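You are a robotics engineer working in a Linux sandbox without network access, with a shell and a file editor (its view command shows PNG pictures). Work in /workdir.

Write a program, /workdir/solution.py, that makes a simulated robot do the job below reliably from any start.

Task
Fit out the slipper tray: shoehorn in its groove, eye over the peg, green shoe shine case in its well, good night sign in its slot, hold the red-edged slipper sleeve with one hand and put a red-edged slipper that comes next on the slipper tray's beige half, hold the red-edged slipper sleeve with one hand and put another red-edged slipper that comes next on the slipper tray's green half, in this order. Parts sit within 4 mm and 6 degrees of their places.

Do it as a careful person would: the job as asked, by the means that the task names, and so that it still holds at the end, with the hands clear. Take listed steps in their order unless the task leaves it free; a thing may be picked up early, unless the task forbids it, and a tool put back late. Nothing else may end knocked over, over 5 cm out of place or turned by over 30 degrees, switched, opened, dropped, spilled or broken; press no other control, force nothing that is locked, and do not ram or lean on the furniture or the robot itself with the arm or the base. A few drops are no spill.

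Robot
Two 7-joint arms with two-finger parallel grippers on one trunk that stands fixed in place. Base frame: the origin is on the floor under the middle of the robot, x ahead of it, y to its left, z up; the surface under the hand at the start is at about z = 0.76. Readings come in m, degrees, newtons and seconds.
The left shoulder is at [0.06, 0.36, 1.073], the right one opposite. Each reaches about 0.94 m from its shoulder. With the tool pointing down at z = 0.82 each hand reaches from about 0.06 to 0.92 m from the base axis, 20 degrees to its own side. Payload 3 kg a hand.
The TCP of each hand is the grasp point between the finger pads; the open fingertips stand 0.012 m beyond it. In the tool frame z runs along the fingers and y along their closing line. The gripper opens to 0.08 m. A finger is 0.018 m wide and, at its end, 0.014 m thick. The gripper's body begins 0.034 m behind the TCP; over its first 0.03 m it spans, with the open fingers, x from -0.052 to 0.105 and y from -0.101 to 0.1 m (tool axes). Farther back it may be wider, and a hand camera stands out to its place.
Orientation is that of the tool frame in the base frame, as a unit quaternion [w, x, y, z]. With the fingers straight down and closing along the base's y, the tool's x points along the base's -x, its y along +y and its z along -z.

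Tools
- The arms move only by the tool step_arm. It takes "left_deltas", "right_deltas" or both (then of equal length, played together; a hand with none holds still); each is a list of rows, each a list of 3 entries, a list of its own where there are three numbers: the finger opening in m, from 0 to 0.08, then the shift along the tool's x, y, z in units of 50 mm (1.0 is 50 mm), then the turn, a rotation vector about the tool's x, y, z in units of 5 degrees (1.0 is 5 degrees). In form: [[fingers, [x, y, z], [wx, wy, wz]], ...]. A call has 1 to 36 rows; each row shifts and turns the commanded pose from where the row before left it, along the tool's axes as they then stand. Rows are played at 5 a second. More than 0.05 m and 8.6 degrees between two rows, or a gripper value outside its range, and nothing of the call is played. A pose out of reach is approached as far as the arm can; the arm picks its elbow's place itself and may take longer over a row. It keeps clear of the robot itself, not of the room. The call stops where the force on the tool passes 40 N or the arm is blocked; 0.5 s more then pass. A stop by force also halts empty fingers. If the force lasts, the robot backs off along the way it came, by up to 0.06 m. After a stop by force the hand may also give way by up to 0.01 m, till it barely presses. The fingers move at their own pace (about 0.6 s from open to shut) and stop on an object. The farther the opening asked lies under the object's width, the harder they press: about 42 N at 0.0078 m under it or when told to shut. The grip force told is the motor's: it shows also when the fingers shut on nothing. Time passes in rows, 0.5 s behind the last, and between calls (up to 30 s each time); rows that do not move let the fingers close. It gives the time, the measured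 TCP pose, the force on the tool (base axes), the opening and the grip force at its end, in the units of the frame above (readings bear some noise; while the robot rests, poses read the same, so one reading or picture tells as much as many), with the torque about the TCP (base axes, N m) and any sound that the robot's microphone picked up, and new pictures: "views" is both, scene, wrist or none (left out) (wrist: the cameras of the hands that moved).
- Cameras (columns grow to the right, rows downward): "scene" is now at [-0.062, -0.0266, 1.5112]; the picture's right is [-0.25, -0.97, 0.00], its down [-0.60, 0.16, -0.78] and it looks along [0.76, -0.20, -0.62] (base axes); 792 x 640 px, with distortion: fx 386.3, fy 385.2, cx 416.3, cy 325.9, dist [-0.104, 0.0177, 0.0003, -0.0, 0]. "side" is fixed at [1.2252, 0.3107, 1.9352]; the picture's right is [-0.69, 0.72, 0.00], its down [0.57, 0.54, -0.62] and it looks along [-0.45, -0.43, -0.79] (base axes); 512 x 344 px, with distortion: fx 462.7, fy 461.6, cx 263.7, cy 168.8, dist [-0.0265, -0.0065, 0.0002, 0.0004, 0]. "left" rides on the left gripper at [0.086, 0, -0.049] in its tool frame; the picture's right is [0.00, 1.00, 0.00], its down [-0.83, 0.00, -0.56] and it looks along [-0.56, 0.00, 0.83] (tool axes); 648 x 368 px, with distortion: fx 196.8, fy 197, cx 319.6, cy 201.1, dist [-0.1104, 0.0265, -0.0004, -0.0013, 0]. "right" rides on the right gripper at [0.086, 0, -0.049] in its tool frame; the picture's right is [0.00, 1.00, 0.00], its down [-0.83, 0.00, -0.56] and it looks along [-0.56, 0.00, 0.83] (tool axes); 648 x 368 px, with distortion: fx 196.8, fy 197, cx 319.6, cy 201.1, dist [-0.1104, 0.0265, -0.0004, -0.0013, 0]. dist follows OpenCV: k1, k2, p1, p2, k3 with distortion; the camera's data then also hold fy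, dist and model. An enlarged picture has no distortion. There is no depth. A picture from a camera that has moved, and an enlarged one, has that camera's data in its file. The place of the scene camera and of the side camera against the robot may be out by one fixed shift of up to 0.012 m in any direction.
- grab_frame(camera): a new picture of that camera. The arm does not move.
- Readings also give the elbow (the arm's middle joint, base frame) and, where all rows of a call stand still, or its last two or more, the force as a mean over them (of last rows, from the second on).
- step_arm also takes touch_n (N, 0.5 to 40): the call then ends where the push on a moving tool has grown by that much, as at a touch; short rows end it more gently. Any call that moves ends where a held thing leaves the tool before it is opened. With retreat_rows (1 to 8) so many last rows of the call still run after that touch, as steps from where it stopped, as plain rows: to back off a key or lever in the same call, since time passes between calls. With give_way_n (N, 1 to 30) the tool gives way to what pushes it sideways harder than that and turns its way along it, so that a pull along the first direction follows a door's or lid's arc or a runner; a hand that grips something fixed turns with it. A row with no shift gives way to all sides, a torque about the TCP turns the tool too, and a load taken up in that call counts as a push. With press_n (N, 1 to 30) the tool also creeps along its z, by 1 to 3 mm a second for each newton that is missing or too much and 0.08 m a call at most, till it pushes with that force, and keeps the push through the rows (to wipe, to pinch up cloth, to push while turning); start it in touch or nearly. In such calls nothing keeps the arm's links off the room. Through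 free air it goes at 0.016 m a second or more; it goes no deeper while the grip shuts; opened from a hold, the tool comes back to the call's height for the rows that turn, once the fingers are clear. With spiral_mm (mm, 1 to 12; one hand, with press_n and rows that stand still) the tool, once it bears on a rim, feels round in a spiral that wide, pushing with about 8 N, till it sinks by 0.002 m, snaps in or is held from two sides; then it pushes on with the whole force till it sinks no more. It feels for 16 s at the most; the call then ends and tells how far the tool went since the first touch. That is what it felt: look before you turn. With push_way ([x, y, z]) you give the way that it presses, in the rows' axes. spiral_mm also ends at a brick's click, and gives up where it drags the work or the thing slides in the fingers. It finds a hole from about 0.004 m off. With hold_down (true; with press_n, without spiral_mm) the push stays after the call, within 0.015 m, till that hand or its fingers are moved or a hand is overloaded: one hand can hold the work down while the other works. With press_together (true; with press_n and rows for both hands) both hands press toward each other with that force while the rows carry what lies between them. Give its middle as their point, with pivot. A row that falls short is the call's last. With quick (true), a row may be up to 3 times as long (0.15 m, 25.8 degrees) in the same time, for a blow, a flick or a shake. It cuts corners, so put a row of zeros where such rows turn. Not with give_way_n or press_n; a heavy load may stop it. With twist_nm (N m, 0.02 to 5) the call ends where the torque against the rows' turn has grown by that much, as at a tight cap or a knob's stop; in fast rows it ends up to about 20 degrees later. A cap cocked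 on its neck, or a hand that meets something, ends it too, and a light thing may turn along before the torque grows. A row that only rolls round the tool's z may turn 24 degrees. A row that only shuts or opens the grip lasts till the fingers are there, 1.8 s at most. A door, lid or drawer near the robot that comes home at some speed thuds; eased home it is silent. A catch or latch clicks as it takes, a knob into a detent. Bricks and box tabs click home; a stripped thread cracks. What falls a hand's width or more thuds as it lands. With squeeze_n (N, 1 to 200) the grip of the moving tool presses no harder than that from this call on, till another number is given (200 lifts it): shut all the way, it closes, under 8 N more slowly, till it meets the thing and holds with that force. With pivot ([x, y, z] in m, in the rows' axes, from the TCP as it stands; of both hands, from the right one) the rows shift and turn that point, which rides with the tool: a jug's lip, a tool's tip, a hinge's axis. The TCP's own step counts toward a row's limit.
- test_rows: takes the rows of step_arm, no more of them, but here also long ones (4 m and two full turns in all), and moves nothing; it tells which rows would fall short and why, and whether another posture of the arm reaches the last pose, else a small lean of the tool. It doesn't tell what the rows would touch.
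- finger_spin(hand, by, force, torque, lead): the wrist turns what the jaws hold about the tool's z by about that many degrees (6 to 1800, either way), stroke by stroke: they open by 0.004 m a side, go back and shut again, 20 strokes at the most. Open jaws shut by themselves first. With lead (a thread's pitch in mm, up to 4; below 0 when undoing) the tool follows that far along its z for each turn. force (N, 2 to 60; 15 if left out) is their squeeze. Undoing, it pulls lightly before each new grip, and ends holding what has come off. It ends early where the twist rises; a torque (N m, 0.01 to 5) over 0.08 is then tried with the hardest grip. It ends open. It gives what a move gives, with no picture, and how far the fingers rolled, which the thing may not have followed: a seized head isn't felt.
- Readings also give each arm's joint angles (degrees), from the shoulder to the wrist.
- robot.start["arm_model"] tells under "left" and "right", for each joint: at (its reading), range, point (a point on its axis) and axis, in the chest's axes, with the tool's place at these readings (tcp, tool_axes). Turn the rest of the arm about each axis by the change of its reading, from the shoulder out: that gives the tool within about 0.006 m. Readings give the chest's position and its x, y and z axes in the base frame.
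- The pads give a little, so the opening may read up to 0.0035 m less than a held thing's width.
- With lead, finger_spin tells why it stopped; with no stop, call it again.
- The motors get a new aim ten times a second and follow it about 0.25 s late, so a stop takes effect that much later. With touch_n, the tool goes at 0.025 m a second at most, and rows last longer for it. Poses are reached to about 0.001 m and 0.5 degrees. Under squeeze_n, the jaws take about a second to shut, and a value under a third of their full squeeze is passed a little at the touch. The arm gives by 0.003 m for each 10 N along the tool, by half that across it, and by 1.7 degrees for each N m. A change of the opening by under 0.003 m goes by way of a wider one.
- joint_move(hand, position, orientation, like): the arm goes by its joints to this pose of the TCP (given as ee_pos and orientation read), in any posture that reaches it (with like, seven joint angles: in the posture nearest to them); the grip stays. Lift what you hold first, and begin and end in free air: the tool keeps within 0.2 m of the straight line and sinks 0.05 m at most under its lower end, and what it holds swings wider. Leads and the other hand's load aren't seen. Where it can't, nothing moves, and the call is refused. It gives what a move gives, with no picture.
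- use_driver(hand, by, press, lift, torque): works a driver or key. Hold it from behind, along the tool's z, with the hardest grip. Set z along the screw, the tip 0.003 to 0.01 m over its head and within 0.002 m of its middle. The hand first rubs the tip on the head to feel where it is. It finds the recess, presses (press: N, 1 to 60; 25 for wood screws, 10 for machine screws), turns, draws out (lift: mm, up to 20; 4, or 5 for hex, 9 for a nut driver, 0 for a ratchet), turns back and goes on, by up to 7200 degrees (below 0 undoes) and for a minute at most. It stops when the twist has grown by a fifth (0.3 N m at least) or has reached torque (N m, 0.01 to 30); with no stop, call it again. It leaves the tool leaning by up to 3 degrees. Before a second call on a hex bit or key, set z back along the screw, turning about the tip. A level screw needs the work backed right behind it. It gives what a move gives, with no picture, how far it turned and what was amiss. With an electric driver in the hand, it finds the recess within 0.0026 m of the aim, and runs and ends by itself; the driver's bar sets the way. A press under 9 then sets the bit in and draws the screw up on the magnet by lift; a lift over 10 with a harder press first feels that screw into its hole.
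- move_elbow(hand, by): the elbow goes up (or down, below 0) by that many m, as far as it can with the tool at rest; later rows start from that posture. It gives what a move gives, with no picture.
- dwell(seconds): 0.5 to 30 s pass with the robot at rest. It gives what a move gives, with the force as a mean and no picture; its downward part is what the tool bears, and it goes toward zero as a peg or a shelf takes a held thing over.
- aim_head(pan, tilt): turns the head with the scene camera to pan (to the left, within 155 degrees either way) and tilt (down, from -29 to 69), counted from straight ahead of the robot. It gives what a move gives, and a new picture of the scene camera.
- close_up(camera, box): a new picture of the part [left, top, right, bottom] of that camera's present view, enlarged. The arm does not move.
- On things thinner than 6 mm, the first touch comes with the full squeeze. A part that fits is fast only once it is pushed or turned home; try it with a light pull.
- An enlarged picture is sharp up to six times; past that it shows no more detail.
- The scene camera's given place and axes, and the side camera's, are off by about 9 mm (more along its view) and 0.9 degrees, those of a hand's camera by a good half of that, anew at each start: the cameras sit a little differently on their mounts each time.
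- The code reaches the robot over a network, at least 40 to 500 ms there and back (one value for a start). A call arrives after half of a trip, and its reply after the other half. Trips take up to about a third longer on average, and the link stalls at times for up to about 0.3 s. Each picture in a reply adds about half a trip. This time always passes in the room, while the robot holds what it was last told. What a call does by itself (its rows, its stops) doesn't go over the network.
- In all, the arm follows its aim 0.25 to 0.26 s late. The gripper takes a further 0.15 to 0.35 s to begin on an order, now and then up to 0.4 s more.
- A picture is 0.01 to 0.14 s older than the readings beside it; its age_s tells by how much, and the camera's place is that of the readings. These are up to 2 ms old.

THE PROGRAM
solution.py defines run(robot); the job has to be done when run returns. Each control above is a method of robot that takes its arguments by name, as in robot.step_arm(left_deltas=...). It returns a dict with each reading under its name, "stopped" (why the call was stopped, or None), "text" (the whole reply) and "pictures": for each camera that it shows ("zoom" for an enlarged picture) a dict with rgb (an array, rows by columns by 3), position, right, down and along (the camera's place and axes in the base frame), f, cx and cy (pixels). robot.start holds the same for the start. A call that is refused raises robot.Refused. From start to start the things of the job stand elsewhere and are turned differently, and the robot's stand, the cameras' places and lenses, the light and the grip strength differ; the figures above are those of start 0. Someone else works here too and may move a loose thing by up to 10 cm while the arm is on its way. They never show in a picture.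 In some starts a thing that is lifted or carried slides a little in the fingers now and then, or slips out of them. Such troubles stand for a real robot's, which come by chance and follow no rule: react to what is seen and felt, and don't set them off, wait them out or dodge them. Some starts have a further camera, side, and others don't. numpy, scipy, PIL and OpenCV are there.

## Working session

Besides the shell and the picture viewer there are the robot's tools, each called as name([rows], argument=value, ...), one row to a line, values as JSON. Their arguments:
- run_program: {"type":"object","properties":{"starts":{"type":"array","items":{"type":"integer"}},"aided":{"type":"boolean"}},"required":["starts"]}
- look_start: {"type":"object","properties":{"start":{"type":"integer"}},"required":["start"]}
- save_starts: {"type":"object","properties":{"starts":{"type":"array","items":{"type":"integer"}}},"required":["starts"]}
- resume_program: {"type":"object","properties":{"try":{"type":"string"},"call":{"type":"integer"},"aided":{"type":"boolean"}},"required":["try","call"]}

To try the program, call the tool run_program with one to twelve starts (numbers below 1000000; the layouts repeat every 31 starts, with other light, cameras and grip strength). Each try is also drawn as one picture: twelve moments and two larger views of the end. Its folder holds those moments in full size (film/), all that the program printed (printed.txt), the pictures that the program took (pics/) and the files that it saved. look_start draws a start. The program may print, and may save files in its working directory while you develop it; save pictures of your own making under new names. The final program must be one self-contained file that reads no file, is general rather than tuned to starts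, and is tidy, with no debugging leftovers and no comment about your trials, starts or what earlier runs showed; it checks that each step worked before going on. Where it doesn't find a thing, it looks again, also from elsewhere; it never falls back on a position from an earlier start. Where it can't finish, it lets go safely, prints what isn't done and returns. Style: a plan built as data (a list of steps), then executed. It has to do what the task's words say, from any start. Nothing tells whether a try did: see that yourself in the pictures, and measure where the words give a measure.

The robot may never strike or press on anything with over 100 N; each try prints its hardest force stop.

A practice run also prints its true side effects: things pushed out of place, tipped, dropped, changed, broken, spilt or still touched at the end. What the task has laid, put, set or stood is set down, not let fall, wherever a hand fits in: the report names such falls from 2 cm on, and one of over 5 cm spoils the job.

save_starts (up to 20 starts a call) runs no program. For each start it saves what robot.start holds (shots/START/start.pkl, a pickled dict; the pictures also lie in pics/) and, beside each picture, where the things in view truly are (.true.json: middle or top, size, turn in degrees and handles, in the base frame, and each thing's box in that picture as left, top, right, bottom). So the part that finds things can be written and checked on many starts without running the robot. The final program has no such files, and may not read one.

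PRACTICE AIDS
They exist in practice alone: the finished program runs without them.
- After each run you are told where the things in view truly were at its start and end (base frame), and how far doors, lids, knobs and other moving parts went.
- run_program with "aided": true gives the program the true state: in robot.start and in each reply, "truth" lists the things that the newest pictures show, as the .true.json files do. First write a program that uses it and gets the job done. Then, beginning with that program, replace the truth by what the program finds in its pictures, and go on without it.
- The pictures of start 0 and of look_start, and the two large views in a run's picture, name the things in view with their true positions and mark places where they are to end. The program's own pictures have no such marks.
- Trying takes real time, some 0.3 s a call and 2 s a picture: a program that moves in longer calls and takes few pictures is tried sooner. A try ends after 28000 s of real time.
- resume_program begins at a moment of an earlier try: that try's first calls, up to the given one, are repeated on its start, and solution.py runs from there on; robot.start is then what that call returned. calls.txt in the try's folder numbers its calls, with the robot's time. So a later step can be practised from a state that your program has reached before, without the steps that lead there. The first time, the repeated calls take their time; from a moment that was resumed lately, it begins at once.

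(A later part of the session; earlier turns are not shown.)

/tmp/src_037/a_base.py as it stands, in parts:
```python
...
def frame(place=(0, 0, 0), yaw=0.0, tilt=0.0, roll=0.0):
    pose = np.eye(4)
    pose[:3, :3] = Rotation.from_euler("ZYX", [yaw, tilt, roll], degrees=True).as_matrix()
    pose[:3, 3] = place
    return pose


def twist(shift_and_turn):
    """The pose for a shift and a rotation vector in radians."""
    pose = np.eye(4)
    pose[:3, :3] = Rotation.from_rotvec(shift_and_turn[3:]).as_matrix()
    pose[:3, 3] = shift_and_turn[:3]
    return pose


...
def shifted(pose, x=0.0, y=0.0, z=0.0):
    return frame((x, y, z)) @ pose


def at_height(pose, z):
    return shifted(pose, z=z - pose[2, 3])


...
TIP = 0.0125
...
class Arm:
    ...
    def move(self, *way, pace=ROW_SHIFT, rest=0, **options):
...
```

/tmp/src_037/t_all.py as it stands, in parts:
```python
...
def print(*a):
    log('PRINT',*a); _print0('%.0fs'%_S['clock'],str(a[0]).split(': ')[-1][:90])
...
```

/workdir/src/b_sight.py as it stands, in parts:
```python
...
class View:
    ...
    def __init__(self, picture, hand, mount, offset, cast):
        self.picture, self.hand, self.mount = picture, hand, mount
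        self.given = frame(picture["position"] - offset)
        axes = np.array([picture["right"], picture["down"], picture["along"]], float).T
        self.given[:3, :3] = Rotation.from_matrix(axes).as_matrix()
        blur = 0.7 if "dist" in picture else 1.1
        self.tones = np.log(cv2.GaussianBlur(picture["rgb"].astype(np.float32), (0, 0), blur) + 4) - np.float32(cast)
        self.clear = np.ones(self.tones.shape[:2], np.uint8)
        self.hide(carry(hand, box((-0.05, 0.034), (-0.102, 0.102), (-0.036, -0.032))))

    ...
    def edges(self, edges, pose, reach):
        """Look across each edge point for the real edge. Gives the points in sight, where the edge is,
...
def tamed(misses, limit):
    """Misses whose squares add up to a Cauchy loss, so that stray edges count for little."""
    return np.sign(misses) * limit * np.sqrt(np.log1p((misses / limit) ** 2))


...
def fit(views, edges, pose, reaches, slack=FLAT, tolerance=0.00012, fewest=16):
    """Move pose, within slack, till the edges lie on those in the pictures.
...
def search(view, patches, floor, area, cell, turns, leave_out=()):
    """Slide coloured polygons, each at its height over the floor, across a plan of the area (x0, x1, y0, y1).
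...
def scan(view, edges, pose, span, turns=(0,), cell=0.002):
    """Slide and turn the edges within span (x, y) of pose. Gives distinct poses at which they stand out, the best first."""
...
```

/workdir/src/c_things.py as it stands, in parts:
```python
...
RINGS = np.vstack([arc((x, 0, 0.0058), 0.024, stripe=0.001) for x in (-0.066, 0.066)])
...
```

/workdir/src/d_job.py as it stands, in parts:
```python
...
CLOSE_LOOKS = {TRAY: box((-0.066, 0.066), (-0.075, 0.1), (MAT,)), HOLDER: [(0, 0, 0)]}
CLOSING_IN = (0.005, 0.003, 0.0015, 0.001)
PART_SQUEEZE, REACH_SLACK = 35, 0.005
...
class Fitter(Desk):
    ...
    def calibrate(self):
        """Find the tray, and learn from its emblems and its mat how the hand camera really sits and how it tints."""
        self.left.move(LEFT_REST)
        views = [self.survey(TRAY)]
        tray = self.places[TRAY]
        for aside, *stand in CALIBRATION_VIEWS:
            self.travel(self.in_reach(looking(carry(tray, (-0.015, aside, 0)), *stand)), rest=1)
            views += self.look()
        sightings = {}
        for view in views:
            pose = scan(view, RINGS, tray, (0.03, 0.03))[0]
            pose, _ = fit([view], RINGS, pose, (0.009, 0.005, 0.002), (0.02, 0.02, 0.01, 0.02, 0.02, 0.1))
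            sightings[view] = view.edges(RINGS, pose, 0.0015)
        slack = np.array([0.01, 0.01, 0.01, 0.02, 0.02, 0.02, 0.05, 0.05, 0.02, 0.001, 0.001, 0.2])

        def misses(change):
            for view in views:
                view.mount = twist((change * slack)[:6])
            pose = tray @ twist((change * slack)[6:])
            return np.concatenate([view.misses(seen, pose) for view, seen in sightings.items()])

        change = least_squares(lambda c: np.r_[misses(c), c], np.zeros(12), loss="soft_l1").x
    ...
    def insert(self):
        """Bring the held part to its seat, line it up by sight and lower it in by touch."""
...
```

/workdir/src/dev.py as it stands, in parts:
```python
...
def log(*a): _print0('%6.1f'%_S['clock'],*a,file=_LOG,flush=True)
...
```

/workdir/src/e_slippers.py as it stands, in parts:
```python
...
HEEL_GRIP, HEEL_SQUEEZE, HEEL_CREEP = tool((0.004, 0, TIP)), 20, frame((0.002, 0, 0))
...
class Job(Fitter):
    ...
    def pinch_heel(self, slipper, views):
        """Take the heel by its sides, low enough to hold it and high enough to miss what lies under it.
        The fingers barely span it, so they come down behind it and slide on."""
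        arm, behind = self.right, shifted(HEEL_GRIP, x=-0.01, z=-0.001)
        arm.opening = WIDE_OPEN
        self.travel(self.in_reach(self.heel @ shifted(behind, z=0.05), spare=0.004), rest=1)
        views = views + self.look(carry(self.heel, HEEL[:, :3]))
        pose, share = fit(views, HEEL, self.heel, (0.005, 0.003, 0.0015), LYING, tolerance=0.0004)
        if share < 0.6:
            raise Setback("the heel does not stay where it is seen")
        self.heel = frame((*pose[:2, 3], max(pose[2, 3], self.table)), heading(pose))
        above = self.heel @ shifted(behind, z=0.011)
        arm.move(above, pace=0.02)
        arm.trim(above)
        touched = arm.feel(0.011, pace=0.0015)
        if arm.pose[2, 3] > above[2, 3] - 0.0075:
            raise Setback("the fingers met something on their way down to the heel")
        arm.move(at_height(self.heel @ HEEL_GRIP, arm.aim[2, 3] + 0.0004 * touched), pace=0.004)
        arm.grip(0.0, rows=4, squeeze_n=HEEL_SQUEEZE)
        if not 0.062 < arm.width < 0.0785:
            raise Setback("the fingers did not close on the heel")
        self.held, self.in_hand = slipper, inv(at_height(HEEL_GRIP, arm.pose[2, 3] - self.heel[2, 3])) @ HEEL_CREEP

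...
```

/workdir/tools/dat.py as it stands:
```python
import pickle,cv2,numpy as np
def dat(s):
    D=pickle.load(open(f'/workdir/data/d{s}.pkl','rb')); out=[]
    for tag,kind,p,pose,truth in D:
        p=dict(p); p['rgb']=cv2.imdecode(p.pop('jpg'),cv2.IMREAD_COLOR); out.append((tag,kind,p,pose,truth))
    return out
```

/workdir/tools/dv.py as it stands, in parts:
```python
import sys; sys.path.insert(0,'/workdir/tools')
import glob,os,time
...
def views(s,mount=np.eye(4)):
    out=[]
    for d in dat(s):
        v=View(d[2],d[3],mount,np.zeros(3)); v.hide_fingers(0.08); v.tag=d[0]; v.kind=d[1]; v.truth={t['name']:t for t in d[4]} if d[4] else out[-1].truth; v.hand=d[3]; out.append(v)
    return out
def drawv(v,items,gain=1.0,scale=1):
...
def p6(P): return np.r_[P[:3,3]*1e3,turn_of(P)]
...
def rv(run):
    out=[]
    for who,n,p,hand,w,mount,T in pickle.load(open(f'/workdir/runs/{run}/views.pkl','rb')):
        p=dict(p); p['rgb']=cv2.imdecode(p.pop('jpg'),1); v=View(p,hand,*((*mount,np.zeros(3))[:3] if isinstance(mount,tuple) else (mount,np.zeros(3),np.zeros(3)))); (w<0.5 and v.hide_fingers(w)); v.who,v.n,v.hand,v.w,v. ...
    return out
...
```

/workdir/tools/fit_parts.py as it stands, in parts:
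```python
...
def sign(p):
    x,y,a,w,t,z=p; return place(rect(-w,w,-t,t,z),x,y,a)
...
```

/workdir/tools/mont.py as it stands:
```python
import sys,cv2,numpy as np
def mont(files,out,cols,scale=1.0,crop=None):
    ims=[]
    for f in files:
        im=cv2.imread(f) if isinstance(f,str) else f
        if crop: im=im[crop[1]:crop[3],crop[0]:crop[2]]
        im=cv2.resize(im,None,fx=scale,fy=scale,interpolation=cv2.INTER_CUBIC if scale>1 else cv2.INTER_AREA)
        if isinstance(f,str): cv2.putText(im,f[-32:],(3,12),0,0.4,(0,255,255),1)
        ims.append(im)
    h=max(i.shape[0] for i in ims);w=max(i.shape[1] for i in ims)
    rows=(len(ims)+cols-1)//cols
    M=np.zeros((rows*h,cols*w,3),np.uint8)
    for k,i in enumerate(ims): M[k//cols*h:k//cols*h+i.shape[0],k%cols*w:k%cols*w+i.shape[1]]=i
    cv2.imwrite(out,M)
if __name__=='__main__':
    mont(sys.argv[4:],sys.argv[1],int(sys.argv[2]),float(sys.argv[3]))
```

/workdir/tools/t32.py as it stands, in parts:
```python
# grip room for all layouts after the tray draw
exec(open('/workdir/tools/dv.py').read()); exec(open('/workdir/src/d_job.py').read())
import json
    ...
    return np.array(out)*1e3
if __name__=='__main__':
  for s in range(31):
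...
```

```bash
cd /workdir && head -34 runs/040_start101/log.txt | sed -e 's/ q \[[^]]*\]//' -e 's/  */ /g' | cut -c1-170
```

```text
 0.0 HASH 1
 0.0 == find the slipper tray
 1.8 #1 move<calibrate<carry_out l 6 [ 499.5 469.5 1078.4 -0.1 -0.1 -0.2] F [-0.2, -0.7, 0.5] w79.8/80.1 g0/0 
 3.9 #2 move<travel<survey r 6 [ 660.2 -200.6 1051.5 -0.1 22.1 -0.1] F [0.2, -0.1, 0.2] w79.8/80.1 g0/0 
 3.9 spot slipper tray [ 842.2 -274.2 760. 0. -0. 0.2]
 6.7 #4 move<travel<calibrate r 6 [ 780.5 -276.3 911.1 -0.2 -0.1 -0.2] F [0.4, 0.5, -0.2] w79.8/80.1 g0/0 
 10.2 #6 move<travel<calibrate r 13 [ 826.9 -299.7 924.5 90.2 9.9 0. ] F [0.6, 0.0, 0.6] w79.8/80.1 g0/0 
 12.4 #8 move<travel<calibrate r 8 [ 784.4 -230.1 885. 135.2 41.8 -0.1] F [0.1, 1.0, -0.3] w79.8/80.1 g0/0 
 14.5 #10 move<travel<calibrate r 7 [ 799. -194.3 877. 180.1 25.9 0. ] F [-0.4, 0.9, 0.1] w79.8/80.1 g0/0 
 16.3 #12 move<travel<calibrate r 5 [ 798.8 -353. 876.1 180. 26. 0. ] F [0.3, 0.4, -0.3] w79.8/80.1 g0/0 
 16.3 PRINT find the slipper tray: the pictures of the tray do not agree
 17.9 #14 move<regroup<carry_out r 1 [ 798.7 -353.1 876. 180. 26. 0. ] F [-0.8, 0.4, 0.9] w79.8/80.1 g0/0 
 18.7 #15 move<calibrate<carry_out l 1 [ 500.8 469.7 1079.9 0. 0. 0. ] F [0.6, -0.9, -1.0] w79.8/80.1 g0/0 
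 23.7 #16 move<travel<survey r 22 [ 661.6 -200.4 1054.3 -0.2 22. -0. ] F [-1.5, 0.0, -0.3] w79.8/80.1 g0/0 
 23.7 spot slipper tray [ 842. -274.4 760. 0. -0. 0.2]
 26.5 #18 move<travel<calibrate r 6 [ 776.8 -273.7 908.7 0.2 0.1 -0.1] F [0.3, 0.4, -0.3] w79.8/80.1 g0/0 
 29.8 #20 move<travel<calibrate r 13 [ 828.5 -300.5 924.6 90.1 9.8 0.1] F [-0.1, -0.6, 0.5] w79.8/80.1 g0/0 
 32.0 #22 move<travel<calibrate r 8 [ 785. -231.4 884.3 134.9 42.1 -0.2] F [0.3, 0.2, 0.5] w79.8/80.1 g0/0 
 34.1 #24 move<travel<calibrate r 7 [ 799.9 -194.7 877.4 180.2 25.8 0.2] F [0.5, 0.5, 0.1] w79.8/80.1 g0/0 
 36.0 #26 move<travel<calibrate r 5 [ 799.9 -354. 876.3 180. 25.9 0.1] F [-0.3, 0.8, -0.2] w79.8/80.1 g0/0 
 36.0 PRINT find the slipper tray: the pictures of the tray do not agree
 37.5 #28 move<regroup<carry_out r 1 [ 799.9 -353.8 876. 180. 25.9 0.1] F [-0.4, -0.4, -0.2] w79.8/80.1 g0/0 
 38.3 #29 move<calibrate<carry_out l 1 [ 499.9 470.2 1079.8 0. 0. 0. ] F [-0.1, 0.3, 1.1] w79.8/80.1 g0/0 
 43.2 #30 move<travel<survey r 22 [ 661.2 -198.8 1053.7 -0.3 22. -0.2] F [-0.8, 0.2, -0.4] w79.8/80.1 g0/0 
 43.2 spot slipper tray [ 842.1 -274. 760. 0. -0. 0.2]
 46.0 #32 move<travel<calibrate r 6 [ 777.3 -274.1 909.4 -0.1 -0.1 -0.1] F [-0.9, 0.1, -0.9] w79.8/80.1 g0/0 
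 49.3 #34 move<travel<calibrate r 13 [ 826.8 -301. 923.9 89.9 9.8 -0.3] F [-0.4, 0.4, -0.3] w79.8/80.1 g0/0 
 51.5 #36 move<travel<calibrate r 8 [ 785.1 -230.1 884.8 134.7 42.1 -0.6] F [0.2, -0.5, 0.8] w79.8/80.1 g0/0 
 53.6 #38 move<travel<calibrate r 7 [ 799.8 -194.7 875.6 180. 26.1 0.1] F [-0.5, 0.1, -0.6] w79.8/80.1 g0/0 
 55.3 #40 move<travel<calibrate r 5 [ 799.6 -356.1 877.2 179.9 26.2 -0. ] F [-0.5, 0.7, -0.3] w79.8/80.1 g0/0 
 55.3 spot shoehorn [ 527.6 -186.2 759.9 0. -0. -88.6]
 55.3 spot shoe shine case [ 614.5 -268. 759.9 0. -0. 133.2]
 55.3 spot good night sign [ 618.2 -133.1 764.7 -0. -0. 170. ]
 55.3 spot slipper sleeve [589.2 -33.4 759.9 -0. -0. 89.7]
```

```bash
cd /workdir && cat > tools/t36.py <<'E'
import sys; sys.path.insert(0,'/workdir/tools')
from dv import *
def cal(views,tray,verbose=True):
    sightings={}
    for view in views:
        view.mount=np.eye(4)
        pose = scan(view, RINGS, tray, (0.03, 0.03))[0]
        pose, sh = fit([view], RINGS, pose, (0.009, 0.005, 0.002), (0.02, 0.02, 0.01, 0.02, 0.02, 0.1))
        sightings[view] = view.edges(RINGS, pose, 0.0015)
        if verbose: print('  ',p6(pose),'%.2f'%sh,len(sightings[view][0]),sightings[view][4].sum())
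    slack = np.array([0.01, 0.01, 0.01, 0.02, 0.02, 0.02, 0.05, 0.05, 0.02, 0.001, 0.001, 0.2])
    def misses(change):
        for view in views: view.mount = twist((change * slack)[:6])
        pose = tray @ twist((change * slack)[6:])
        return np.concatenate([view.misses(seen, pose) for view, seen in sightings.items()])
    change = least_squares(lambda c: np.r_[misses(c), c], np.zeros(12), loss="soft_l1").x
    for reach in (0.003, 0.0015):
        sightings = {view: view.edges(RINGS, tray @ twist((change * slack)[6:]), reach) for view in views}
        change = least_squares(lambda c: np.r_[tamed(misses(c), 2), c], change).x
    m=abs(misses(change)); pose=tray @ twist((change * slack)[6:])
    print('pct',np.percentile(m,[50,80,90,95]),'mount',p6(views[0].mount),'tray',p6(pose),'per view',[ '%.2f'%(abs(v.misses(s,pose))<2.5).mean() for v,s in sightings.items()])
    return pose
if __name__=='__main__':
    V=rv('040_start101')
    for k in range(3):
        vs=V[6*k:6*k+6]; P=cal(vs,frame((0.842,-0.274,0.76)),k==0)
        if k==0: cv2.imwrite('/tmp/a.png',np.vstack([np.hstack([drawv(v,[(RINGS,P)]) for v in vs[i:i+2]]) for i in (0,2,4)]))
E
python3 tools/t36.py
```

```text
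   [ 831.25 -278.28  768.62    0.1    -0.93   -0.  ] 1.00 72 72
   [ 806.55 -301.09  772.29   -0.07   -0.26   -0.21] 0.18 72 16
   [ 826.97 -270.36  769.32    0.04   -0.24   -0.14] 1.00 72 72
   [ 820.47 -266.11  766.25    0.3     0.15   -0.03] 1.00 72 72
   [ 818.08 -270.47  768.01    0.12    0.43   -0.07] 1.00 53 53
   [ 839.76 -244.38  761.36   -0.02    0.     -0.04] 0.05 56 6
pct [0.24 0.46 0.56 0.65] mount [ 2.43 -4.74  7.14  0.55  0.22 -0.03] tray [ 823.65 -273.8   759.94   -0.02   -0.02   -0.02] per view ['1.00', '1.00', '1.00', '1.00', '1.00', '1.00']
pct [5.66 9.   9.   9.  ] mount [-26.58  -2.91  -5.36  -0.19   4.39  -5.31] tray [ 829.49 -258.66  778.27   -0.04    0.11    5.85] per view ['0.94', '0.12', '0.04', '0.51', '1.00', '0.06']
pct [6.49 9.   9.   9.  ] mount [   2.93   21.72 -145.09    0.37    0.12   -0.03] tray [ 818.15 -273.4   915.02    0.     -0.01   -0.01] per view ['1.00', '0.12', '0.04', '0.06', '1.00', '1.00']
```

View /tmp/a.png

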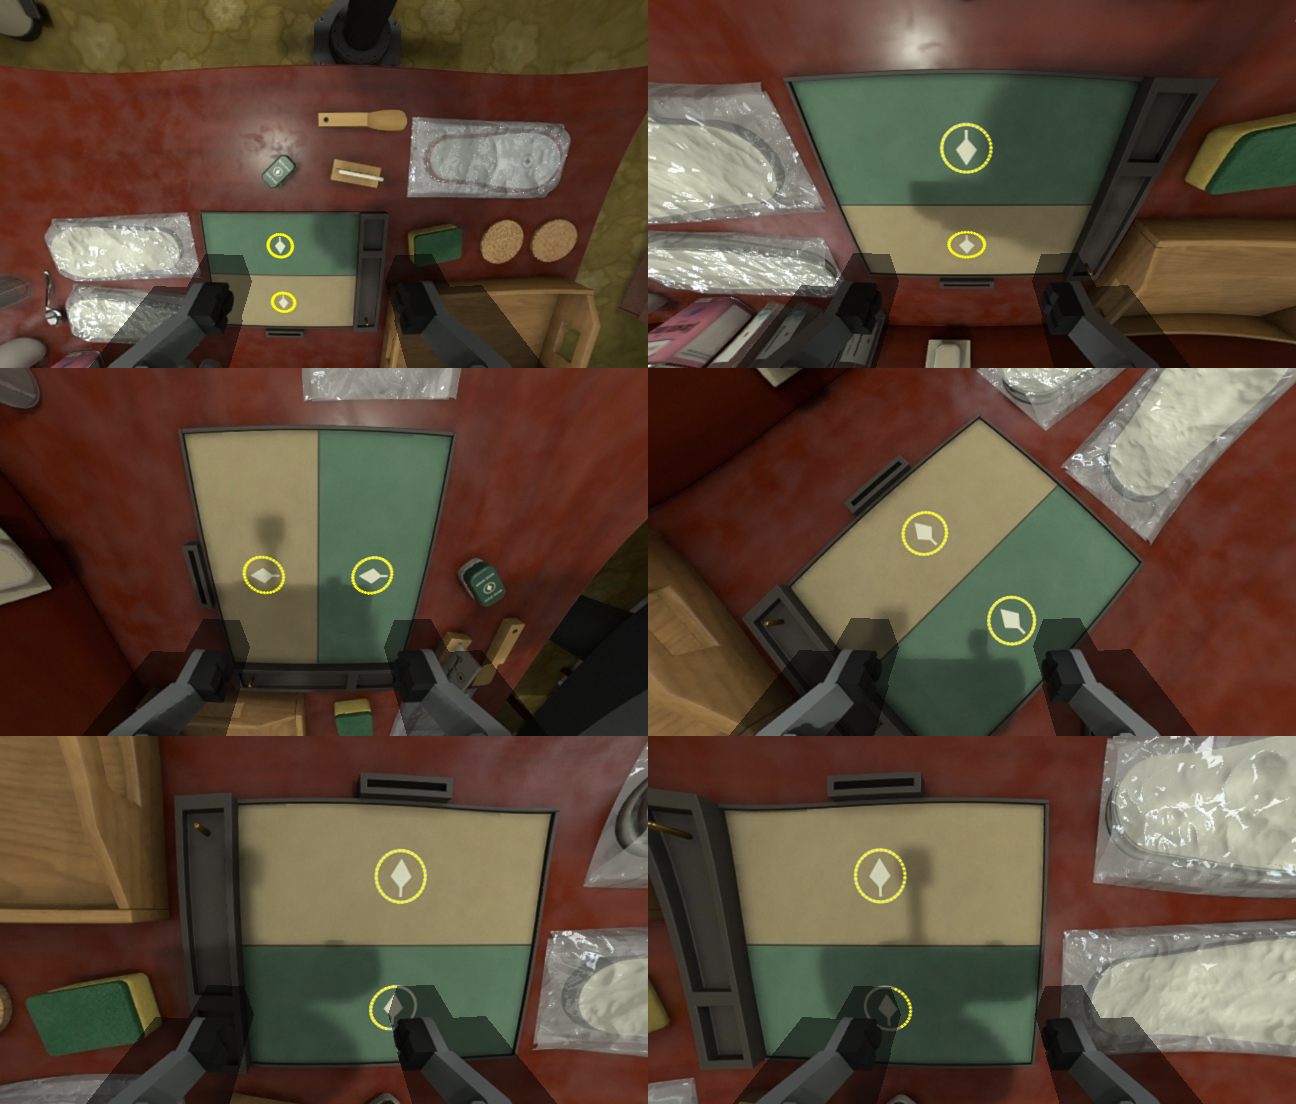

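```bash
cd /workdir && cp -r src /tmp/src_040 && cat > tools/t37.py <<'E'
import sys; sys.path.insert(0,'/workdir/tools')
from dv import *
import re
def best_of(fits, enough):
    best = None, -1.0
    for pose, share in fits:
        if share > enough: return pose, share
        best = max(best, (pose, share), key=lambda result: result[1])
    return best
LOOSE=(0.02, 0.02, 0.01, 0.02, 0.02, 0.1)
def cal(views,tray):
    sightings={}; sh=[]; N=[0]
    for view in views:
        view.mount=np.eye(4)
        def fits():
            for z in (0,0.008,-0.008):
                for guess in scan(view, RINGS, shifted(tray,z=z), (0.04, 0.04)):
                    N[0]+=1
                    yield fit([view], RINGS, guess, (0.009, 0.005, 0.002), LOOSE)
        pose,share=best_of(fits(),0.85); sh.append(share)
        if share>0.7: sightings[view] = view.edges(RINGS, pose, 0.0015)
    slack = np.array([0.01, 0.01, 0.01, 0.02, 0.02, 0.02, 0.05, 0.05, 0.02, 0.001, 0.001, 0.2])
    def misses(change):
        for view in views: view.mount = twist((change * slack)[:6])
        pose = tray @ twist((change * slack)[6:])
        return np.concatenate([view.misses(seen, pose) for view, seen in sightings.items()])
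    change = least_squares(lambda c: np.r_[misses(c), c], np.zeros(12), loss="soft_l1").x
    for reach in (0.003, 0.0015):
        sightings = {view: view.edges(RINGS, tray @ twist((change * slack)[6:]), reach) for view in views}
        change = least_squares(lambda c: np.r_[tamed(misses(c), 2), c], change).x
    m=abs(misses(change)); pose=tray @ twist((change * slack)[6:])
    return 'p90 %.2f'%np.percentile(m,90),'tray',p6(pose)[[0,1,2,5]],'start off',(tray-pose)[:2,3]*1e3,np.array(sh),N[0]
for run in sorted(glob.glob('runs/040_*')+glob.glob('runs/037_*')):
    V=rv(os.path.basename(run)); L=[l for l in open(run+'/log.txt') if 'spot slipper tray [' in l]
    k=0
    while V[6*k].who=='survey' and V[6*k+1].who=='calibrate':
        p=[float(x) for x in re.search(r'\[(.*)\]',L[k]).group(1).split()]
        vs=V[6*k:6*k+6]
        for v in vs: v.given=frame(v.picture['position'])@frame((0,0,0)); v.given[:3,:3]=Rotation.from_matrix(np.array([v.picture["right"], v.picture["down"], v.picture["along"]], float).T).as_matrix()
        t=time.time(); print(run[5:],*cal(vs,frame(np.array(p[:3])/1e3,p[5])),'%.1fs'%(time.time()-t)); k+=1
        if len(V)<6*k+6: break
E
python3 tools/t37.py
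```

```text
037_start63 p90 1.16 tray [ 824.9  -225.9   760.31    0.02] start off [ 4.9 -5.3] [1. 1. 1. 1. 1. 1.] 6 0.5s
037_start67 p90 1.00 tray [ 824.49 -172.68  760.73    0.02] start off [ 1.71 -6.42] [1. 1. 1. 1. 1. 1.] 11 0.6s
037_start68 p90 0.80 tray [ 826.2  -173.93  760.26   -0.01] start off [ 0.   -6.97] [1.   1.   1.   1.   0.98 1.  ] 6 0.4s
037_start71 p90 0.83 tray [ 826.55 -323.38  760.55    0.02] start off [5.35 4.68] [1. 1. 1. 1. 1. 1.] 14 0.8s
037_start75 p90 0.67 tray [ 824.95 -322.84  760.11   -0.03] start off [-11.75  -3.26] [1. 1. 1. 1. 1. 1.] 19 1.1s
037_start76 p90 0.62 tray [ 824.08 -172.65  759.87    0.04] start off [-5.78 -0.75] [1. 1. 1. 1. 1. 1.] 6 0.4s
037_start78 p90 0.90 tray [ 823.29 -174.93  760.24   -0.01] start off [ 5.11 -2.07] [1. 1. 1. 1. 1. 1.] 6 0.5s
037_start80 p90 0.62 tray [ 824.13 -274.31  760.05   -0.01] start off [-4.53 -0.39] [1. 1. 1. 1. 1. 1.] 6 0.4s
037_start83 p90 0.71 tray [ 826.07 -273.76  760.37    0.1 ] start off [-0.77 -4.74] [1. 1. 1. 1. 1. 1.] 10 0.6s
037_start83 p90 0.63 tray [ 826.16 -273.82  760.34    0.02] start off [-0.86 -4.68] [1. 1. 1. 1. 1. 1.] 6 0.4s
037_start83 p90 0.75 tray [ 826.02 -273.82  760.62    0.  ] start off [-1.32 -1.68] [1. 1. 1. 1. 1. 1.] 14 0.8s
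037_start90 p90 1.09 tray [ 824.89 -175.24  760.91   -0.03] start off [ 7.11 -1.66] [1. 1. 1. 1. 1. 1.] 6 0.4s
040_start100 p90 0.99 tray [ 825.38 -172.44  760.58    0.01] start off [-2.28  0.84] [1. 1. 1. 1. 1. 1.] 6 0.4s
040_start101 p90 0.57 tray [ 823.65 -273.8   759.93   -0.02] start off [18.55 -0.4 ] [1. 1. 1. 1. 1. 1.] 16 0.8s
040_start101 p90 0.62 tray [ 823.81 -273.75  760.01    0.01] start off [18.19 -0.65] [1. 1. 1. 1. 1. 1.] 18 0.9s
040_start101 p90 0.84 tray [ 823.59 -273.71  760.43    0.02] start off [18.51 -0.29] [1. 1. 1. 1. 1. 1.] 13 0.7s
040_start102 p90 0.73 tray [ 824.   -323.98  759.77   -0.09] start off [-1.8  -0.62] [1. 1. 1. 1. 1. 1.] 6 0.4s
040_start103 p90 0.76 tray [ 825.05 -272.21  760.21   -0.  ] start off [8.05 2.01] [1. 1. 1. 1. 1. 1.] 6 0.4s
040_start104 p90 0.74 tray [ 826.66 -323.02  760.27    0.06] start off [-3.86 -0.68] [1. 1. 1. 1. 1. 1.] 6 0.4s
040_start67 p90 0.90 tray [ 824.56 -172.82  760.43    0.07] start off [ 2.34 -4.38] [1. 1. 1. 1. 1. 1.] 6 0.4s
040_start68 p90 0.64 tray [ 826.15 -173.99  760.11   -0.07] start off [ 0.05 -6.91] [1.   1.   1.   1.   0.98 1.  ] 6 0.4s
040_start78 p90 0.82 tray [ 823.37 -175.09  760.18    0.03] start off [ 4.43 -2.31] [1. 1. 1. 1. 1. 1.] 6 0.4s
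040_start80 p90 0.73 tray [ 824.14 -274.33  759.76    0.08] start off [-4.54 -0.37] [1. 1. 1. 1. 1. 1.] 6 0.4s
040_start83 p90 0.90 tray [ 826.09 -273.86  760.      0.04] start off [-1.29 -5.04] [1. 1. 1. 1. 1. 1.] 11 0.6s
```

```bash
cd /workdir && python3 - <<'E'
import re
s=open('src/d_job.py').read()
old=s[s.index("        sightings = {}\n        for view in views:\n            pose = scan"):s.index("        slack = np.array([0.01, 0.01, 0.01, 0.02")]
new='''        sightings = {}
        for view in views:
            guesses = (pose for z in (0, 0.008, -0.008) for pose in scan(view, RINGS, shifted(tray, z=z), (0.04, 0.04)))
            pose, _ = best_of((fit([view], RINGS, guess, (0.009, 0.005, 0.002), UNCALIBRATED) for guess in guesses), 0.85)
            sightings[view] = view.edges(RINGS, pose, 0.0015)
'''
s=s.replace(old,new)
s=s.replace("CLOSING_IN = (0.005","UNCALIBRATED = (0.02, 0.02, 0.01, 0.02, 0.02, 0.1)\nCLOSING_IN = (0.005")
open('src/d_job.py','w').write(s)
E
for r in runs/03[67]_* runs/040_*; do grep -A2 "feel<pinch_heel" $r/log.txt | grep -v "^--" | sed -e 's/ q \[[^]]*\]//' -e 's/  */ /g' -e 's/\[ /[/g' | awk -v r=${r#runs/} '{n=$3; sub(/<.*/,"",n); printf "%s", (n=="feel"? "\n" r " ":" | ") n " z" $8 " F" $13 $14 $15 ($0~/STOP/?" STOP":"") (n=="grip"? " " $16:"")}'; done | cut -c1-150; echo
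```

```text
037_start63 feel z778.7 FF[1.1,0.4, | move z778.8 FF[-0.8,0.0, | grip z779. FF[-0.4,-0.7, -0.2]
037_start63 feel z772.4 F[0.4,0.0,1.0] | move z772.3 F[0.0,-0.6,0.5] | grip z772.7 F[-0.4,-0.2,-0.2] w1.7/71.5
037_start68 feel z777.4 F[0.4,0.2,0.0] | move z777.5 FF[-0.9,-0.4, | grip z777.9 F[-0.4,-0.1,-0.1] w1.8/68.8
037_start68 feel z772.3 FF[-0.5,-0.3, STOP | move z772.7 FF[0.7,0.0, | grip z773.2 FF[-0.3,-0.2, 0.5]
037_start71 feel z773.5 FF[1.5,0.4, | move z773.7 FF[-0.2,0.4, | grip z773.7 FF[0.3,-0.4, 0.1]
037_start71 feel z772.3 F[0.4,0.2,0.1] STOP | move z772.1 F[-0.6,-0.5,0.3] | grip z772.3 FF[0.5,0.5, -0.1]
037_start75 feel z778.3 F[0.3,-0.2,-1.5] | move z779.3 F[-0.1,0.9,0.5] | grip z778.9 F[0.4,0.5,0.3] w1.8/70.6
037_start75 feel z772.2 FF[-0.6,-0.3, STOP | move z772.7 F[0.2,0.3,-0.4] | grip z772.9 F[-1.2,0.1,0.2] w1.8/70.4
037_start76 feel z778.6 F[0.3,0.6,-0.6] | move z778.1 F[-0.2,-0.9,0.2] | grip z778.3 F[0.2,0.2,0.2] w1.8/71.0
037_start76 feel z772.3 FF[1.1,0.4, | move z772.5 FF[-0.1,-6.3, | grip z772.3 FF[-0.8,-2.7, 5.4]
037_start80 feel z779.3 F[0.0,-1.0,0.7] | move z779.5 F[0.5,0.4,0.6] | grip z779.6 F[0.1,-0.1,0.6] w1.0/1.6
037_start80 feel z779.8 F[-0.1,-0.6,1.5] STOP | move z780.3 F[0.8,0.0,0.4] | grip z780.8 FF[0.3,0.2, 3.1]
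037_start80 feel z780.2 F[0.4,-0.2,1.4] STOP | move z780.8 F[-0.1,-0.3,0.2] | grip z780.5 F[0.3,-0.6,-0.4] w1.0/1.5
037_start80 feel z779.9 FF[0.9,0.1, STOP | move z780.1 F[0.3,0.3,0.2] | grip z780.3 FF[0.4,0.1, 0.7]
037_start80 feel z779.8 F[0.9,1.1,1.1] STOP | move z780.5 F[-0.5,0.6,0.2] | grip z780.9 F[0.0,-0.9,-1.0] w1.0/1.7
037_start80 feel z779.7 FF[-0.9,0.3, STOP | move z781. F[0.7,0.3,-0.2] | grip z780.7 F[0.4,-0.3,0.2] w1.0/1.8
037_start90 feel z780.3 F[0.6,-1.0,-0.5] | move z780.5 F[-0.2,0.1,0.2] | grip z780.7 F[0.6,-0.5,-0.3] w1.8/68.3
037_start90 feel z772.3 FF[0.4,-0.4, STOP | move z773.5 FF[0.2,0.1, | grip z773.6 FF[0.5,-0.5, 0.1]
040_start100 feel z772.2 FF[-0.3,0.2, | move z772.4 FF[0.5,-0.8, STOP | hold za Fhalf:theright
040_start100 feel z772.2 FF[1.1,0.5, STOP | move z772.2 FF[0.7,0.2, | grip z772.3 F[-0.3,0.5,-0.5] w1.7/70.7
040_start100 feel z772.8 F[0.5,-0.3,-0.5] | move z772.7 F[-0.5,0.5,0.4] | grip z772.8 FF[0.7,0.8, 2.3]
040_start101 feel z779.4 F[-0.5,0.3,-1.3] | move z779.4 F[0.3,0.2,-1.5] | grip z779.5 F[0.2,-0.5,0.1] w1.5/71.4
040_start101 feel z772.3 F[0.3,0.3,-0.6] STOP | move z773.1 FF[0.1,-0.2, | grip z773.4 FF[0.3,0.1, 0.6]
040_start102 feel z777. F[0.3,-0.2,-0.4] | move z777.2 F[0.4,0.5,0.8] | grip z777.3 FF[0.4,-0.3, -0.2]
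040_start102 feel z772.4 FF[-0.2,1.4, STOP | move z772.5 FF[-0.1,0.2, | grip z773.5 F[-0.6,-1.2,0.5] w1.7/71.9
040_start103 feel z772.8 F[0.0,-0.1,-0.2] | move z772.9 F[0.0,-0.2,0.0] | grip z773.1 F[1.1,-0.4,0.5] w1.6/70.6
040_start103 feel z772.5 F[0.1,0.2,1.2] | move z772.4 FF[0.0,-1.1, | grip z772.4 FF[-1.4,-0.8, 3.2]
040_start104 feel z772.8 FF[0.5,-0.2, | move z772.4 FF[0.2,-0.2, | grip z772.6 FF[0.1,-0.3, 0.1]
040_start104 feel z772.5 F[0.1,-1.0,0.3] STOP | move z772.8 F[-0.9,-0.2,0.0] | grip z772.9 F[0.2,-0.2,0.2] w1.7/71.9
040_start67 feel z772.3 F[-0.4,-0.6,0.8] | move z772.2 FF[-0.9,1.3, | grip z772.5 FF[-0.1,1.1, 0.3]
040_start67 feel z772.4 F[-0.1,-0.6,0.3] STOP | move z772.3 F[0.5,-1.0,2.2] | grip z772.2 FF[-2.7,0.4, 3.8]
040_start68 feel z778.4 FF[-0.3,0.5, | move z777.4 FF[0.9,-0.7, | grip z777.9 FF[0.0,-0.2, 1.0]
040_start68 feel z772.4 F[0.1,-0.3,0.9] STOP | move z772.9 F[-0.1,-1.1,-0.2] | grip z773.4 F[-0.1,0.3,0.0] w1.8/69.8
040_start78 feel z778.6 F[0.4,0.2,-0.2] | move z778.6 F[-0.4,-0.3,1.2] | grip z779. F[-0.7,-0.5,-0.6] w1.6/69.8
040_start78 feel z772.5 F[-0.3,-0.1,0.2] STOP | move z772.7 FF[-0.6,0.7, | grip z773.1 F[-0.2,-0.2,0.2] w1.6/70.6
040_start80 feel z778.6 F[-0.3,0.5,0.3] | move z777.4 F[-0.6,0.5,0.5] | grip z777.6 F[0.9,-0.2,0.2] w1.7/64.3
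040_start80 feel z772.1 FF[-0.1,-0.3, STOP | move z772.5 F[0.7,-0.7,-1.2] | grip z772.4 FF[1.0,1.1, 2.2]
040_start83 feel z772.5 F[-0.7,-0.8,0.1] STOP | move z772.9 F[-0.2,0.3,-0.2] | grip z772.6 F[0.0,-0.5,-0.2] w1.8/65.7
040_start83 feel z772.3 FF[-0.1,-0.2, STOP | move z772.4 F[-0.1,1.7,-0.8] | grip z772.6 FF[-1.0,-0.3, 0.8]
040_start83 feel z777.4 FF[0.5,-0.4, STOP | move z777.3 FF[0.1,-0.2, | grip z777.7 FF[0.2,-0.7, 0.1]
```

```bash
cd /workdir && python3 - <<'E'
s=open('src/e_slippers.py').read()
old="        arm.move(at_height(self.heel @ HEEL_GRIP, arm.aim[2, 3] + 0.0004 * touched), pace=0.004)\n"
new="""        height = max(arm.aim[2, 3] + 0.0006 * touched, self.table + TIP + 0.0005)
        arm.move(at_height(arm.aim, height), at_height(self.heel @ HEEL_GRIP, height), pace=0.004)
"""
assert old in s
open('src/e_slippers.py','w').write(s.replace(old,new))
E
awk '$1>222 && $1<296' runs/040_start83/log.txt | sed -e 's/ q \[[^]]*\]//' -e 's/  */ /g' | grep -v "SLEEVE\|redness" | cut -c1-165 | head -70
```

```text
 223.2 #141 move<pinch_heel<g r 3 [587.3 -2.3 783.2 90.2 0.1 0.1] F [-0.1, -0.4, -0.1] w1.8/80.2 g16/0 
 224.1 #142 move<nudge<trim r 1 [588.2 -2.2 782. 90.2 0.1 0.1] F [0.0, 0.1, -0.6] w1.8/80.2 g17/0 
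 226.6 #143 feel<pinch_heel<g r 8 [588.8 -2.2 772.3 90.2 0.2 0. ] F [-0.1, -0.2, 0.8] w1.8/80.2 g18/0 STOP stopped in row 8 (right hand): the force on the tool chang
 227.8 #144 move<pinch_heel<g r 3 [588.8 7.2 772.4 90.2 0.1 0.1] F [-0.1, 1.7, -0.8] w1.8/80.2 g17/0 
 229.9 #145 grip<pinch_heel<g r 4 [588.9 7.2 772.6 90.2 0.2 0. ] F [-1.0, -0.3, 0.8] w1.8/70.9 g17/17 
 229.9 -- pinch_heel heel [588.4 3.3 759.6 0. 0. 90.1]
 231.7 #146 move<lead<draw_out r 3 [589.3 -3.6 789.4 89.8 1.1 -0.1] F [0.6, 0.3, -0.6] w1.8/70.3 g17/17 
 234.2 #147 move<lead<draw_out r 9 [ 590.2 -112.6 838.8 90. 6.7 0.1] F [0.9, -0.4, -0.6] w1.8/70.2 g16/16 
 238.7 #148 move<lead<draw_out r 17 [ 588.5 -210.1 950.5 90.3 19.7 0. ] F [1.1, -0.3, 0.7] w1.8/69.2 g17/18 
 245.3 #149 move<lead<bring_to_half r 28 [ 723.1 -397.8 951.7 89.8 19.9 0.1] F [-0.5, 0.4, -0.1] w1.8/67.1 g17/18 
 248.9 #150 move<lead<bring_to_half r 15 [ 723.6 -410.3 792. 89.7 1.3 -0.2] F [1.0, -0.5, -0.7] w1.8/67.0 g17/17 
 250.2 #151 move<lay_slipper<carry_out r 3 [ 722.8 -407. 782.3 89.6 -0. -0.2] F [-0.1, -0.1, -0.2] w1.8/66.8 g17/17 
 251.1 #152 move<nudge<trim r 1 [ 723.7 -406.1 783.2 89.6 0. 0. ] F [0.2, -0.2, 0.0] w1.8/66.8 g17/17 
 251.9 #153 move<nudge<trim r 1 [ 723.5 -407.2 783.2 89.6 0. 0. ] F [-0.5, -0.5, 0.7] w1.8/66.8 g16/17 
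 253.6 #154 feel<put_down<lay_slipper r 5 [ 723.5 -405.6 777.4 89.6 0. 0. ] F [0.4, -1.4, 0.5] w1.8/66.8 g17/17 
 255.1 #155 grip<put_down<lay_slipper r 3 [ 723.5 -405.6 777.2 89.6 0. 0. ] F [0.7, -0.3, 0.1] w1.8/80.1 g16/0 
 256.4 #156 move<nudge<put_down r 3 [ 722.5 -413.7 780. 89.6 0. 0. ] F [0.5, 0.7, -0.2] w1.8/80.1 g17/0 
 257.7 #157 move<nudge<put_down r 3 [ 723.5 -414.4 828.4 89.6 0. 0.2] F [0.4, 0.1, 0.3] w1.8/80.1 g17/0 
 259.5 #158 move<travel<lies_right r 5 [ 725.7 -301.3 921.8 90.1 20. 0.1] F [-0.7, 0.5, -0.1] w1.8/80.1 g17/0 
 259.5 fit <genexpr> #160 share 1.00 change [ 0.7 -0.4 -1.1 -0. -0.5 1. ] at [ 723.9 -404.9 764. 0.4 -0.4 90.6]
 259.5 fit fits #160 share 0.99 change [ 2.7 1.4 -0. -0. 0. -0.5] at [ 792.2 -271.8 759.6 -0. 0. -0.8]
 259.5 -- lies_right False heel [ 723.9 -404.9 764. 0.4 -0.4 90.6]
 259.5 SLIP heel [ 857. -405.5 768. ] toe [ 859. -159.5 770. ] yaw 89.5 mid [0.858, -0.271, 0.769] roll 0
 259.5 SLIP heel [ 724. -404.5 768. ] toe [ 721.5 -158.5 770. ] yaw 90.6 mid [0.723, -0.27, 0.769] roll 0
 259.5 PRINT hold the sleeve and put a slipper on the green half: the slipper for the green half does not lie right
 261.1 #161 move<regroup<carry_out r 1 [ 725.7 -301.4 921.7 90.1 19.8 0.1] F [0.4, -0.1, 0.1] w1.8/80.1 g17/0 
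 266.4 #162 move<travel<find_heel r 23 [ 723.2 -457.1 873.8 -89.4 29.8 -0.2] F [0.2, 0.6, -1.1] w1.8/0.1 g17/24 
 266.4 fit <genexpr> #164 share 1.00 change [-0.1 0.2 0.1 0. -2.2 -0.2] at [ 723.7 -405. 763. 1.8 -1.7 90.4]
 266.4 -- find_heel heel [ 723.7 -405. 763. 0. 0. 90.4]
 266.4 SLIP heel [ 857. -405.5 768. ] toe [ 859. -159.5 770. ] yaw 89.5 mid [0.858, -0.271, 0.769] roll 0
 266.4 SLIP heel [ 724. -404.5 768. ] toe [ 721.5 -158.5 770. ] yaw 90.6 mid [0.723, -0.27, 0.769] roll 0
 266.4 -- is_bare True heel [ 723.7 -405. 763. 0. 0. 90.4]
 272.9 #165 move<travel<pinch_heel r 24 [ 723.3 -412. 824.5 90.5 0.2 -0.1] F [-0.6, 0.0, -0.1] w1.8/79.6 g17/0 
 272.9 fit pinch_heel #167 share 1.00 change [-0. -0.1 1.6 0.1 -0.6 0. ] at [ 723.7 -405.1 764.6 0.6 -0.4 90.5]
 274.6 #168 move<pinch_heel<g r 2 [ 722.6 -412.4 788.9 90.3 0.2 -0.1] F [-0.1, -0.9, 0.7] w1.8/79.6 g17/0 
 275.4 #169 move<nudge<trim r 1 [ 723.9 -410.9 786.2 90.3 0.2 0. ] F [0.1, -0.7, -0.4] w1.8/79.6 g17/0 
 276.5 #170 move<nudge<trim r 1 [ 723.9 -410.3 786.9 90.3 0.2 -0.1] F [-0.4, 0.1, -0.8] w1.8/79.6 g16/0 
 278.9 #171 feel<pinch_heel<g r 8 [ 723.3 -410.9 777.4 90.3 0.2 0. ] F [0.5, -0.4, 0.5] w1.8/79.6 g17/0 STOP stopped in row 8 (right hand): the force on the tool cha
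 280.2 #172 move<pinch_heel<g r 3 [ 723.9 -401.5 777.3 90.3 -0.3 -0. ] F [0.1, -0.2, -0.4] w1.8/79.6 g17/0 
 282.1 #173 grip<pinch_heel<g r 4 [ 723.9 -401.7 777.7 90.3 -0.3 -0. ] F [0.2, -0.7, 0.1] w1.8/70.7 g17/18 
 282.1 -- pinch_heel heel [ 723.7 -405.1 764.6 0. 0. 90.5]
 283.9 #174 move<nudge<lay_slipper r 3 [ 724.6 -400.4 787.4 90.4 -0.2 -0. ] F [-0.2, 0.2, 0.0] w1.8/70.1 g17/18 
 284.9 #175 move<lay_slipper<carry_out r 2 [ 724.6 -401.5 782.9 89.5 -0.2 0. ] F [-0.3, -1.2, -0.3] w1.8/70.0 g17/17 
 285.8 #176 move<nudge<trim r 1 [ 725.5 -403.6 782.9 89.5 -0.2 0. ] F [0.6, -0.2, -0.1] w1.8/70.0 g17/17 
 286.7 #177 move<nudge<trim r 1 [ 724.4 -402.7 784. 89.5 -0.2 0. ] F [0.2, -0.2, -0.3] w1.8/69.9 g17/17 
 288.4 #178 feel<put_down<lay_slipper r 5 [ 724.4 -403.2 778.4 89.5 -0.2 0. ] F [-0.5, -0.8, 0.6] w1.8/70.2 g17/17 
 290.1 #179 grip<put_down<lay_slipper r 3 [ 724.6 -403.3 777.6 89.5 -0.2 0. ] F [-0.4, 0.7, 0.6] w1.8/80.1 g17/0 
 291.4 #180 move<nudge<put_down r 3 [ 726. -410.2 779.5 89.5 -0.2 0. ] F [0.7, 0.2, 0.4] w1.8/80.1 g17/0 
 292.6 #181 move<nudge<put_down r 3 [ 725.6 -411.5 830. 89.5 -0.2 0. ] F [-0.4, -0.1, -0.2] w1.8/80.1 g17/0 
 294.3 #182 move<travel<lies_right r 5 [ 726.3 -299.2 919. 89.8 20. 0. ] F [0.2, -0.5, 0.5] w1.8/80.1 g17/0 
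 294.3 fit <genexpr> #184 share 1.00 change [-0.4 -0.6 -0.6 -0. -0.5 1. ] at [ 724.9 -405.6 764.5 0.4 -0.4 90.5]
 294.3 fit fits #184 share 0.99 change [ 0.1 -0.2 0.2 -0. -0. -0. ] at [ 792.3 -272. 759.8 -0. -0. -0.8]
 294.3 -- lies_right True heel [ 724.9 -405.6 764.5 0.4 -0.4 90.5]
 294.3 SLIP heel [ 857. -405.5 768. ] toe [ 859.5 -159.5 770. ] yaw 89.4 mid [0.858, -0.271, 0.769] roll 0
 294.3 SLIP heel [ 725. -404.5 768. ] toe [ 723. -158.5 770. ] yaw 90.5 mid [0.724, -0.27, 0.769] roll 0
 294.3 PRINT The slipper tray is fitted out.
 294.3 == bring the hands clear
```

```bash
cd /workdir && cat > tools/t38.py <<'E'
import re,glob,sys,numpy as np
np.set_printoptions(suppress=True,precision=1,linewidth=200)
num=lambda s:np.array([float(x) for x in re.findall(r'-?\d+\.?\d*',s)])
for run in sorted(sum((glob.glob('runs/%s_*'%p) for p in sys.argv[1:]),[])):
    L=open(run+'/log.txt').read().split('\n'); tray=None; k=0
    for i,l in enumerate(L):
        if 'fit fits' in l and float(l.split('share')[1].split()[0])>0.7: tray=num(l.split(' at ')[1])
        if '-- lies_right' in l:
            h=num(l.split('heel')[1]); a=np.radians(tray[5]); R=np.array([[np.cos(a),-np.sin(a)],[np.sin(a),np.cos(a)]])
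            hl=R.T@(h[:2]-tray[:2]); yaw=h[5]-tray[5]-90; x=65.5*np.sign(hl[0])
            mid=hl+134*np.array([-np.sin(np.radians(yaw)),np.cos(np.radians(yaw))])-(x,0)
            S=[s for s in L[i+1:i+3] if 'SLIP' in s]; tm=[num(s.split('mid')[1].split('roll')[0])[:2]*1e3 for s in S]
            tm=min(tm,key=lambda m:abs(m[0]-h[0])); 
            print(run[5:],l.split()[3],'heel off',hl-(x,-134),'yaw %.1f'%yaw,'mid seen',mid,'true mid vs seen tray',R.T@(tm-tray[:2])-(x,0))
E
python3 tools/t38.py 040 037
```

```text
037_start63 True heel off [ 0.4 -1.1] yaw 0.4 mid seen [-0.5 -1.1] true mid vs seen tray [-0.1 -0.3]
037_start63 True heel off [-0.4 -1.8] yaw 0.3 mid seen [-1.1 -1.8] true mid vs seen tray [-0.8 -1.1]
037_start68 True heel off [-2.6  0.1] yaw -0.5 mid seen [-1.4  0.1] true mid vs seen tray [-1.5  1.4]
037_start68 True heel off [ 0.9 -1.9] yaw 0.7 mid seen [-0.8 -1.9] true mid vs seen tray [-1.2 -1.1]
037_start71 True heel off [ 0.4 -0.9] yaw 0.4 mid seen [-0.5 -0.9] true mid vs seen tray [-1.4  0.5]
037_start71 True heel off [ 1.7 -0. ] yaw 0.6 mid seen [ 0.3 -0. ] true mid vs seen tray [-0.5  1.3]
037_start75 True heel off [-1.2  1.2] yaw 0.8 mid seen [-3.1  1.2] true mid vs seen tray [-3.1  3. ]
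037_start75 True heel off [0.6 1.8] yaw 0.5 mid seen [-0.5  1.8] true mid vs seen tray [0.  2.4]
037_start76 True heel off [0.3 2.2] yaw 0.8 mid seen [-1.6  2.2] true mid vs seen tray [-1.   3.9]
037_start76 True heel off [0.8 0.7] yaw 0.9 mid seen [-1.3  0.7] true mid vs seen tray [-0.7  2. ]
037_start90 True heel off [-0.2 -0.1] yaw 0.4 mid seen [-1.2 -0.1] true mid vs seen tray [-0.9  1.3]
037_start90 True heel off [ 0.5 -1.2] yaw 0.3 mid seen [-0.3 -1.2] true mid vs seen tray [0.2 0.4]
040_start100 True heel off [-0.8 -0.2] yaw 0.6 mid seen [-2.2 -0.2] true mid vs seen tray [-2.1  0.2]
040_start100 True heel off [ 0.5 -0.7] yaw -0.2 mid seen [ 1.  -0.7] true mid vs seen tray [ 1.3 -0.1]
040_start101 True heel off [0.  1.3] yaw 1.5 mid seen [-3.5  1.2] true mid vs seen tray [-3.5  2.3]
040_start101 True heel off [-0.1  1.4] yaw 0.8 mid seen [-1.9  1.4] true mid vs seen tray [-2.4  2.6]
040_start102 True heel off [-0.5  0.2] yaw 0.1 mid seen [-0.7  0.2] true mid vs seen tray [-0.7  1.5]
040_start102 True heel off [-0.1 -3. ] yaw 1.0 mid seen [-2.5 -3. ] true mid vs seen tray [-2.4 -2.3]
040_start103 True heel off [ 1.2 -0.5] yaw 1.2 mid seen [-1.6 -0.5] true mid vs seen tray [-1.8  0.2]
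040_start103 True heel off [0.4 0. ] yaw 0.4 mid seen [-0.5  0. ] true mid vs seen tray [-1.3  0.6]
040_start104 True heel off [ 0.3 -0.9] yaw -0.1 mid seen [ 0.6 -0.9] true mid vs seen tray [0.6 0.3]
040_start104 True heel off [ 0.8 -0.3] yaw 0.6 mid seen [-0.6 -0.3] true mid vs seen tray [-0.8  1. ]
040_start67 True heel off [ 0.3 -0.1] yaw 0.2 mid seen [-0.1 -0.1] true mid vs seen tray [0.6 1.3]
040_start67 True heel off [-0.6  0.5] yaw 0.7 mid seen [-2.2  0.5] true mid vs seen tray [-1.7  2.2]
040_start68 True heel off [-0.5  3.3] yaw 0.2 mid seen [-0.9  3.3] true mid vs seen tray [-1.   4.5]
040_start68 True heel off [-1.  -1.4] yaw 0.0 mid seen [-1.  -1.4] true mid vs seen tray [-0.9 -0.3]
040_start78 True heel off [ 0.  -0.3] yaw 0.1 mid seen [-0.2 -0.3] true mid vs seen tray [-0.3  1.1]
040_start78 True heel off [ 0.9 -0.5] yaw 0.8 mid seen [-0.9 -0.5] true mid vs seen tray [-1.1  0.5]
040_start80 True heel off [2.8 1.1] yaw 1.0 mid seen [0.5 1. ] true mid vs seen tray [0.6 2.3]
040_start80 True heel off [ 0.2 -0.8] yaw 0.7 mid seen [-1.4 -0.9] true mid vs seen tray [-1.2 -0. ]
040_start83 True heel off [0.5 0.4] yaw 0.3 mid seen [-0.2  0.4] true mid vs seen tray [-0.   2.5]
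040_start83 False heel off [-0.9 -0. ] yaw 1.4 mid seen [-4.2 -0.1] true mid vs seen tray [-3.7  0.8]
040_start83 True heel off [-0.  -0.5] yaw 1.3 mid seen [-3.1 -0.6] true mid vs seen tray [-2.8  1. ]
```

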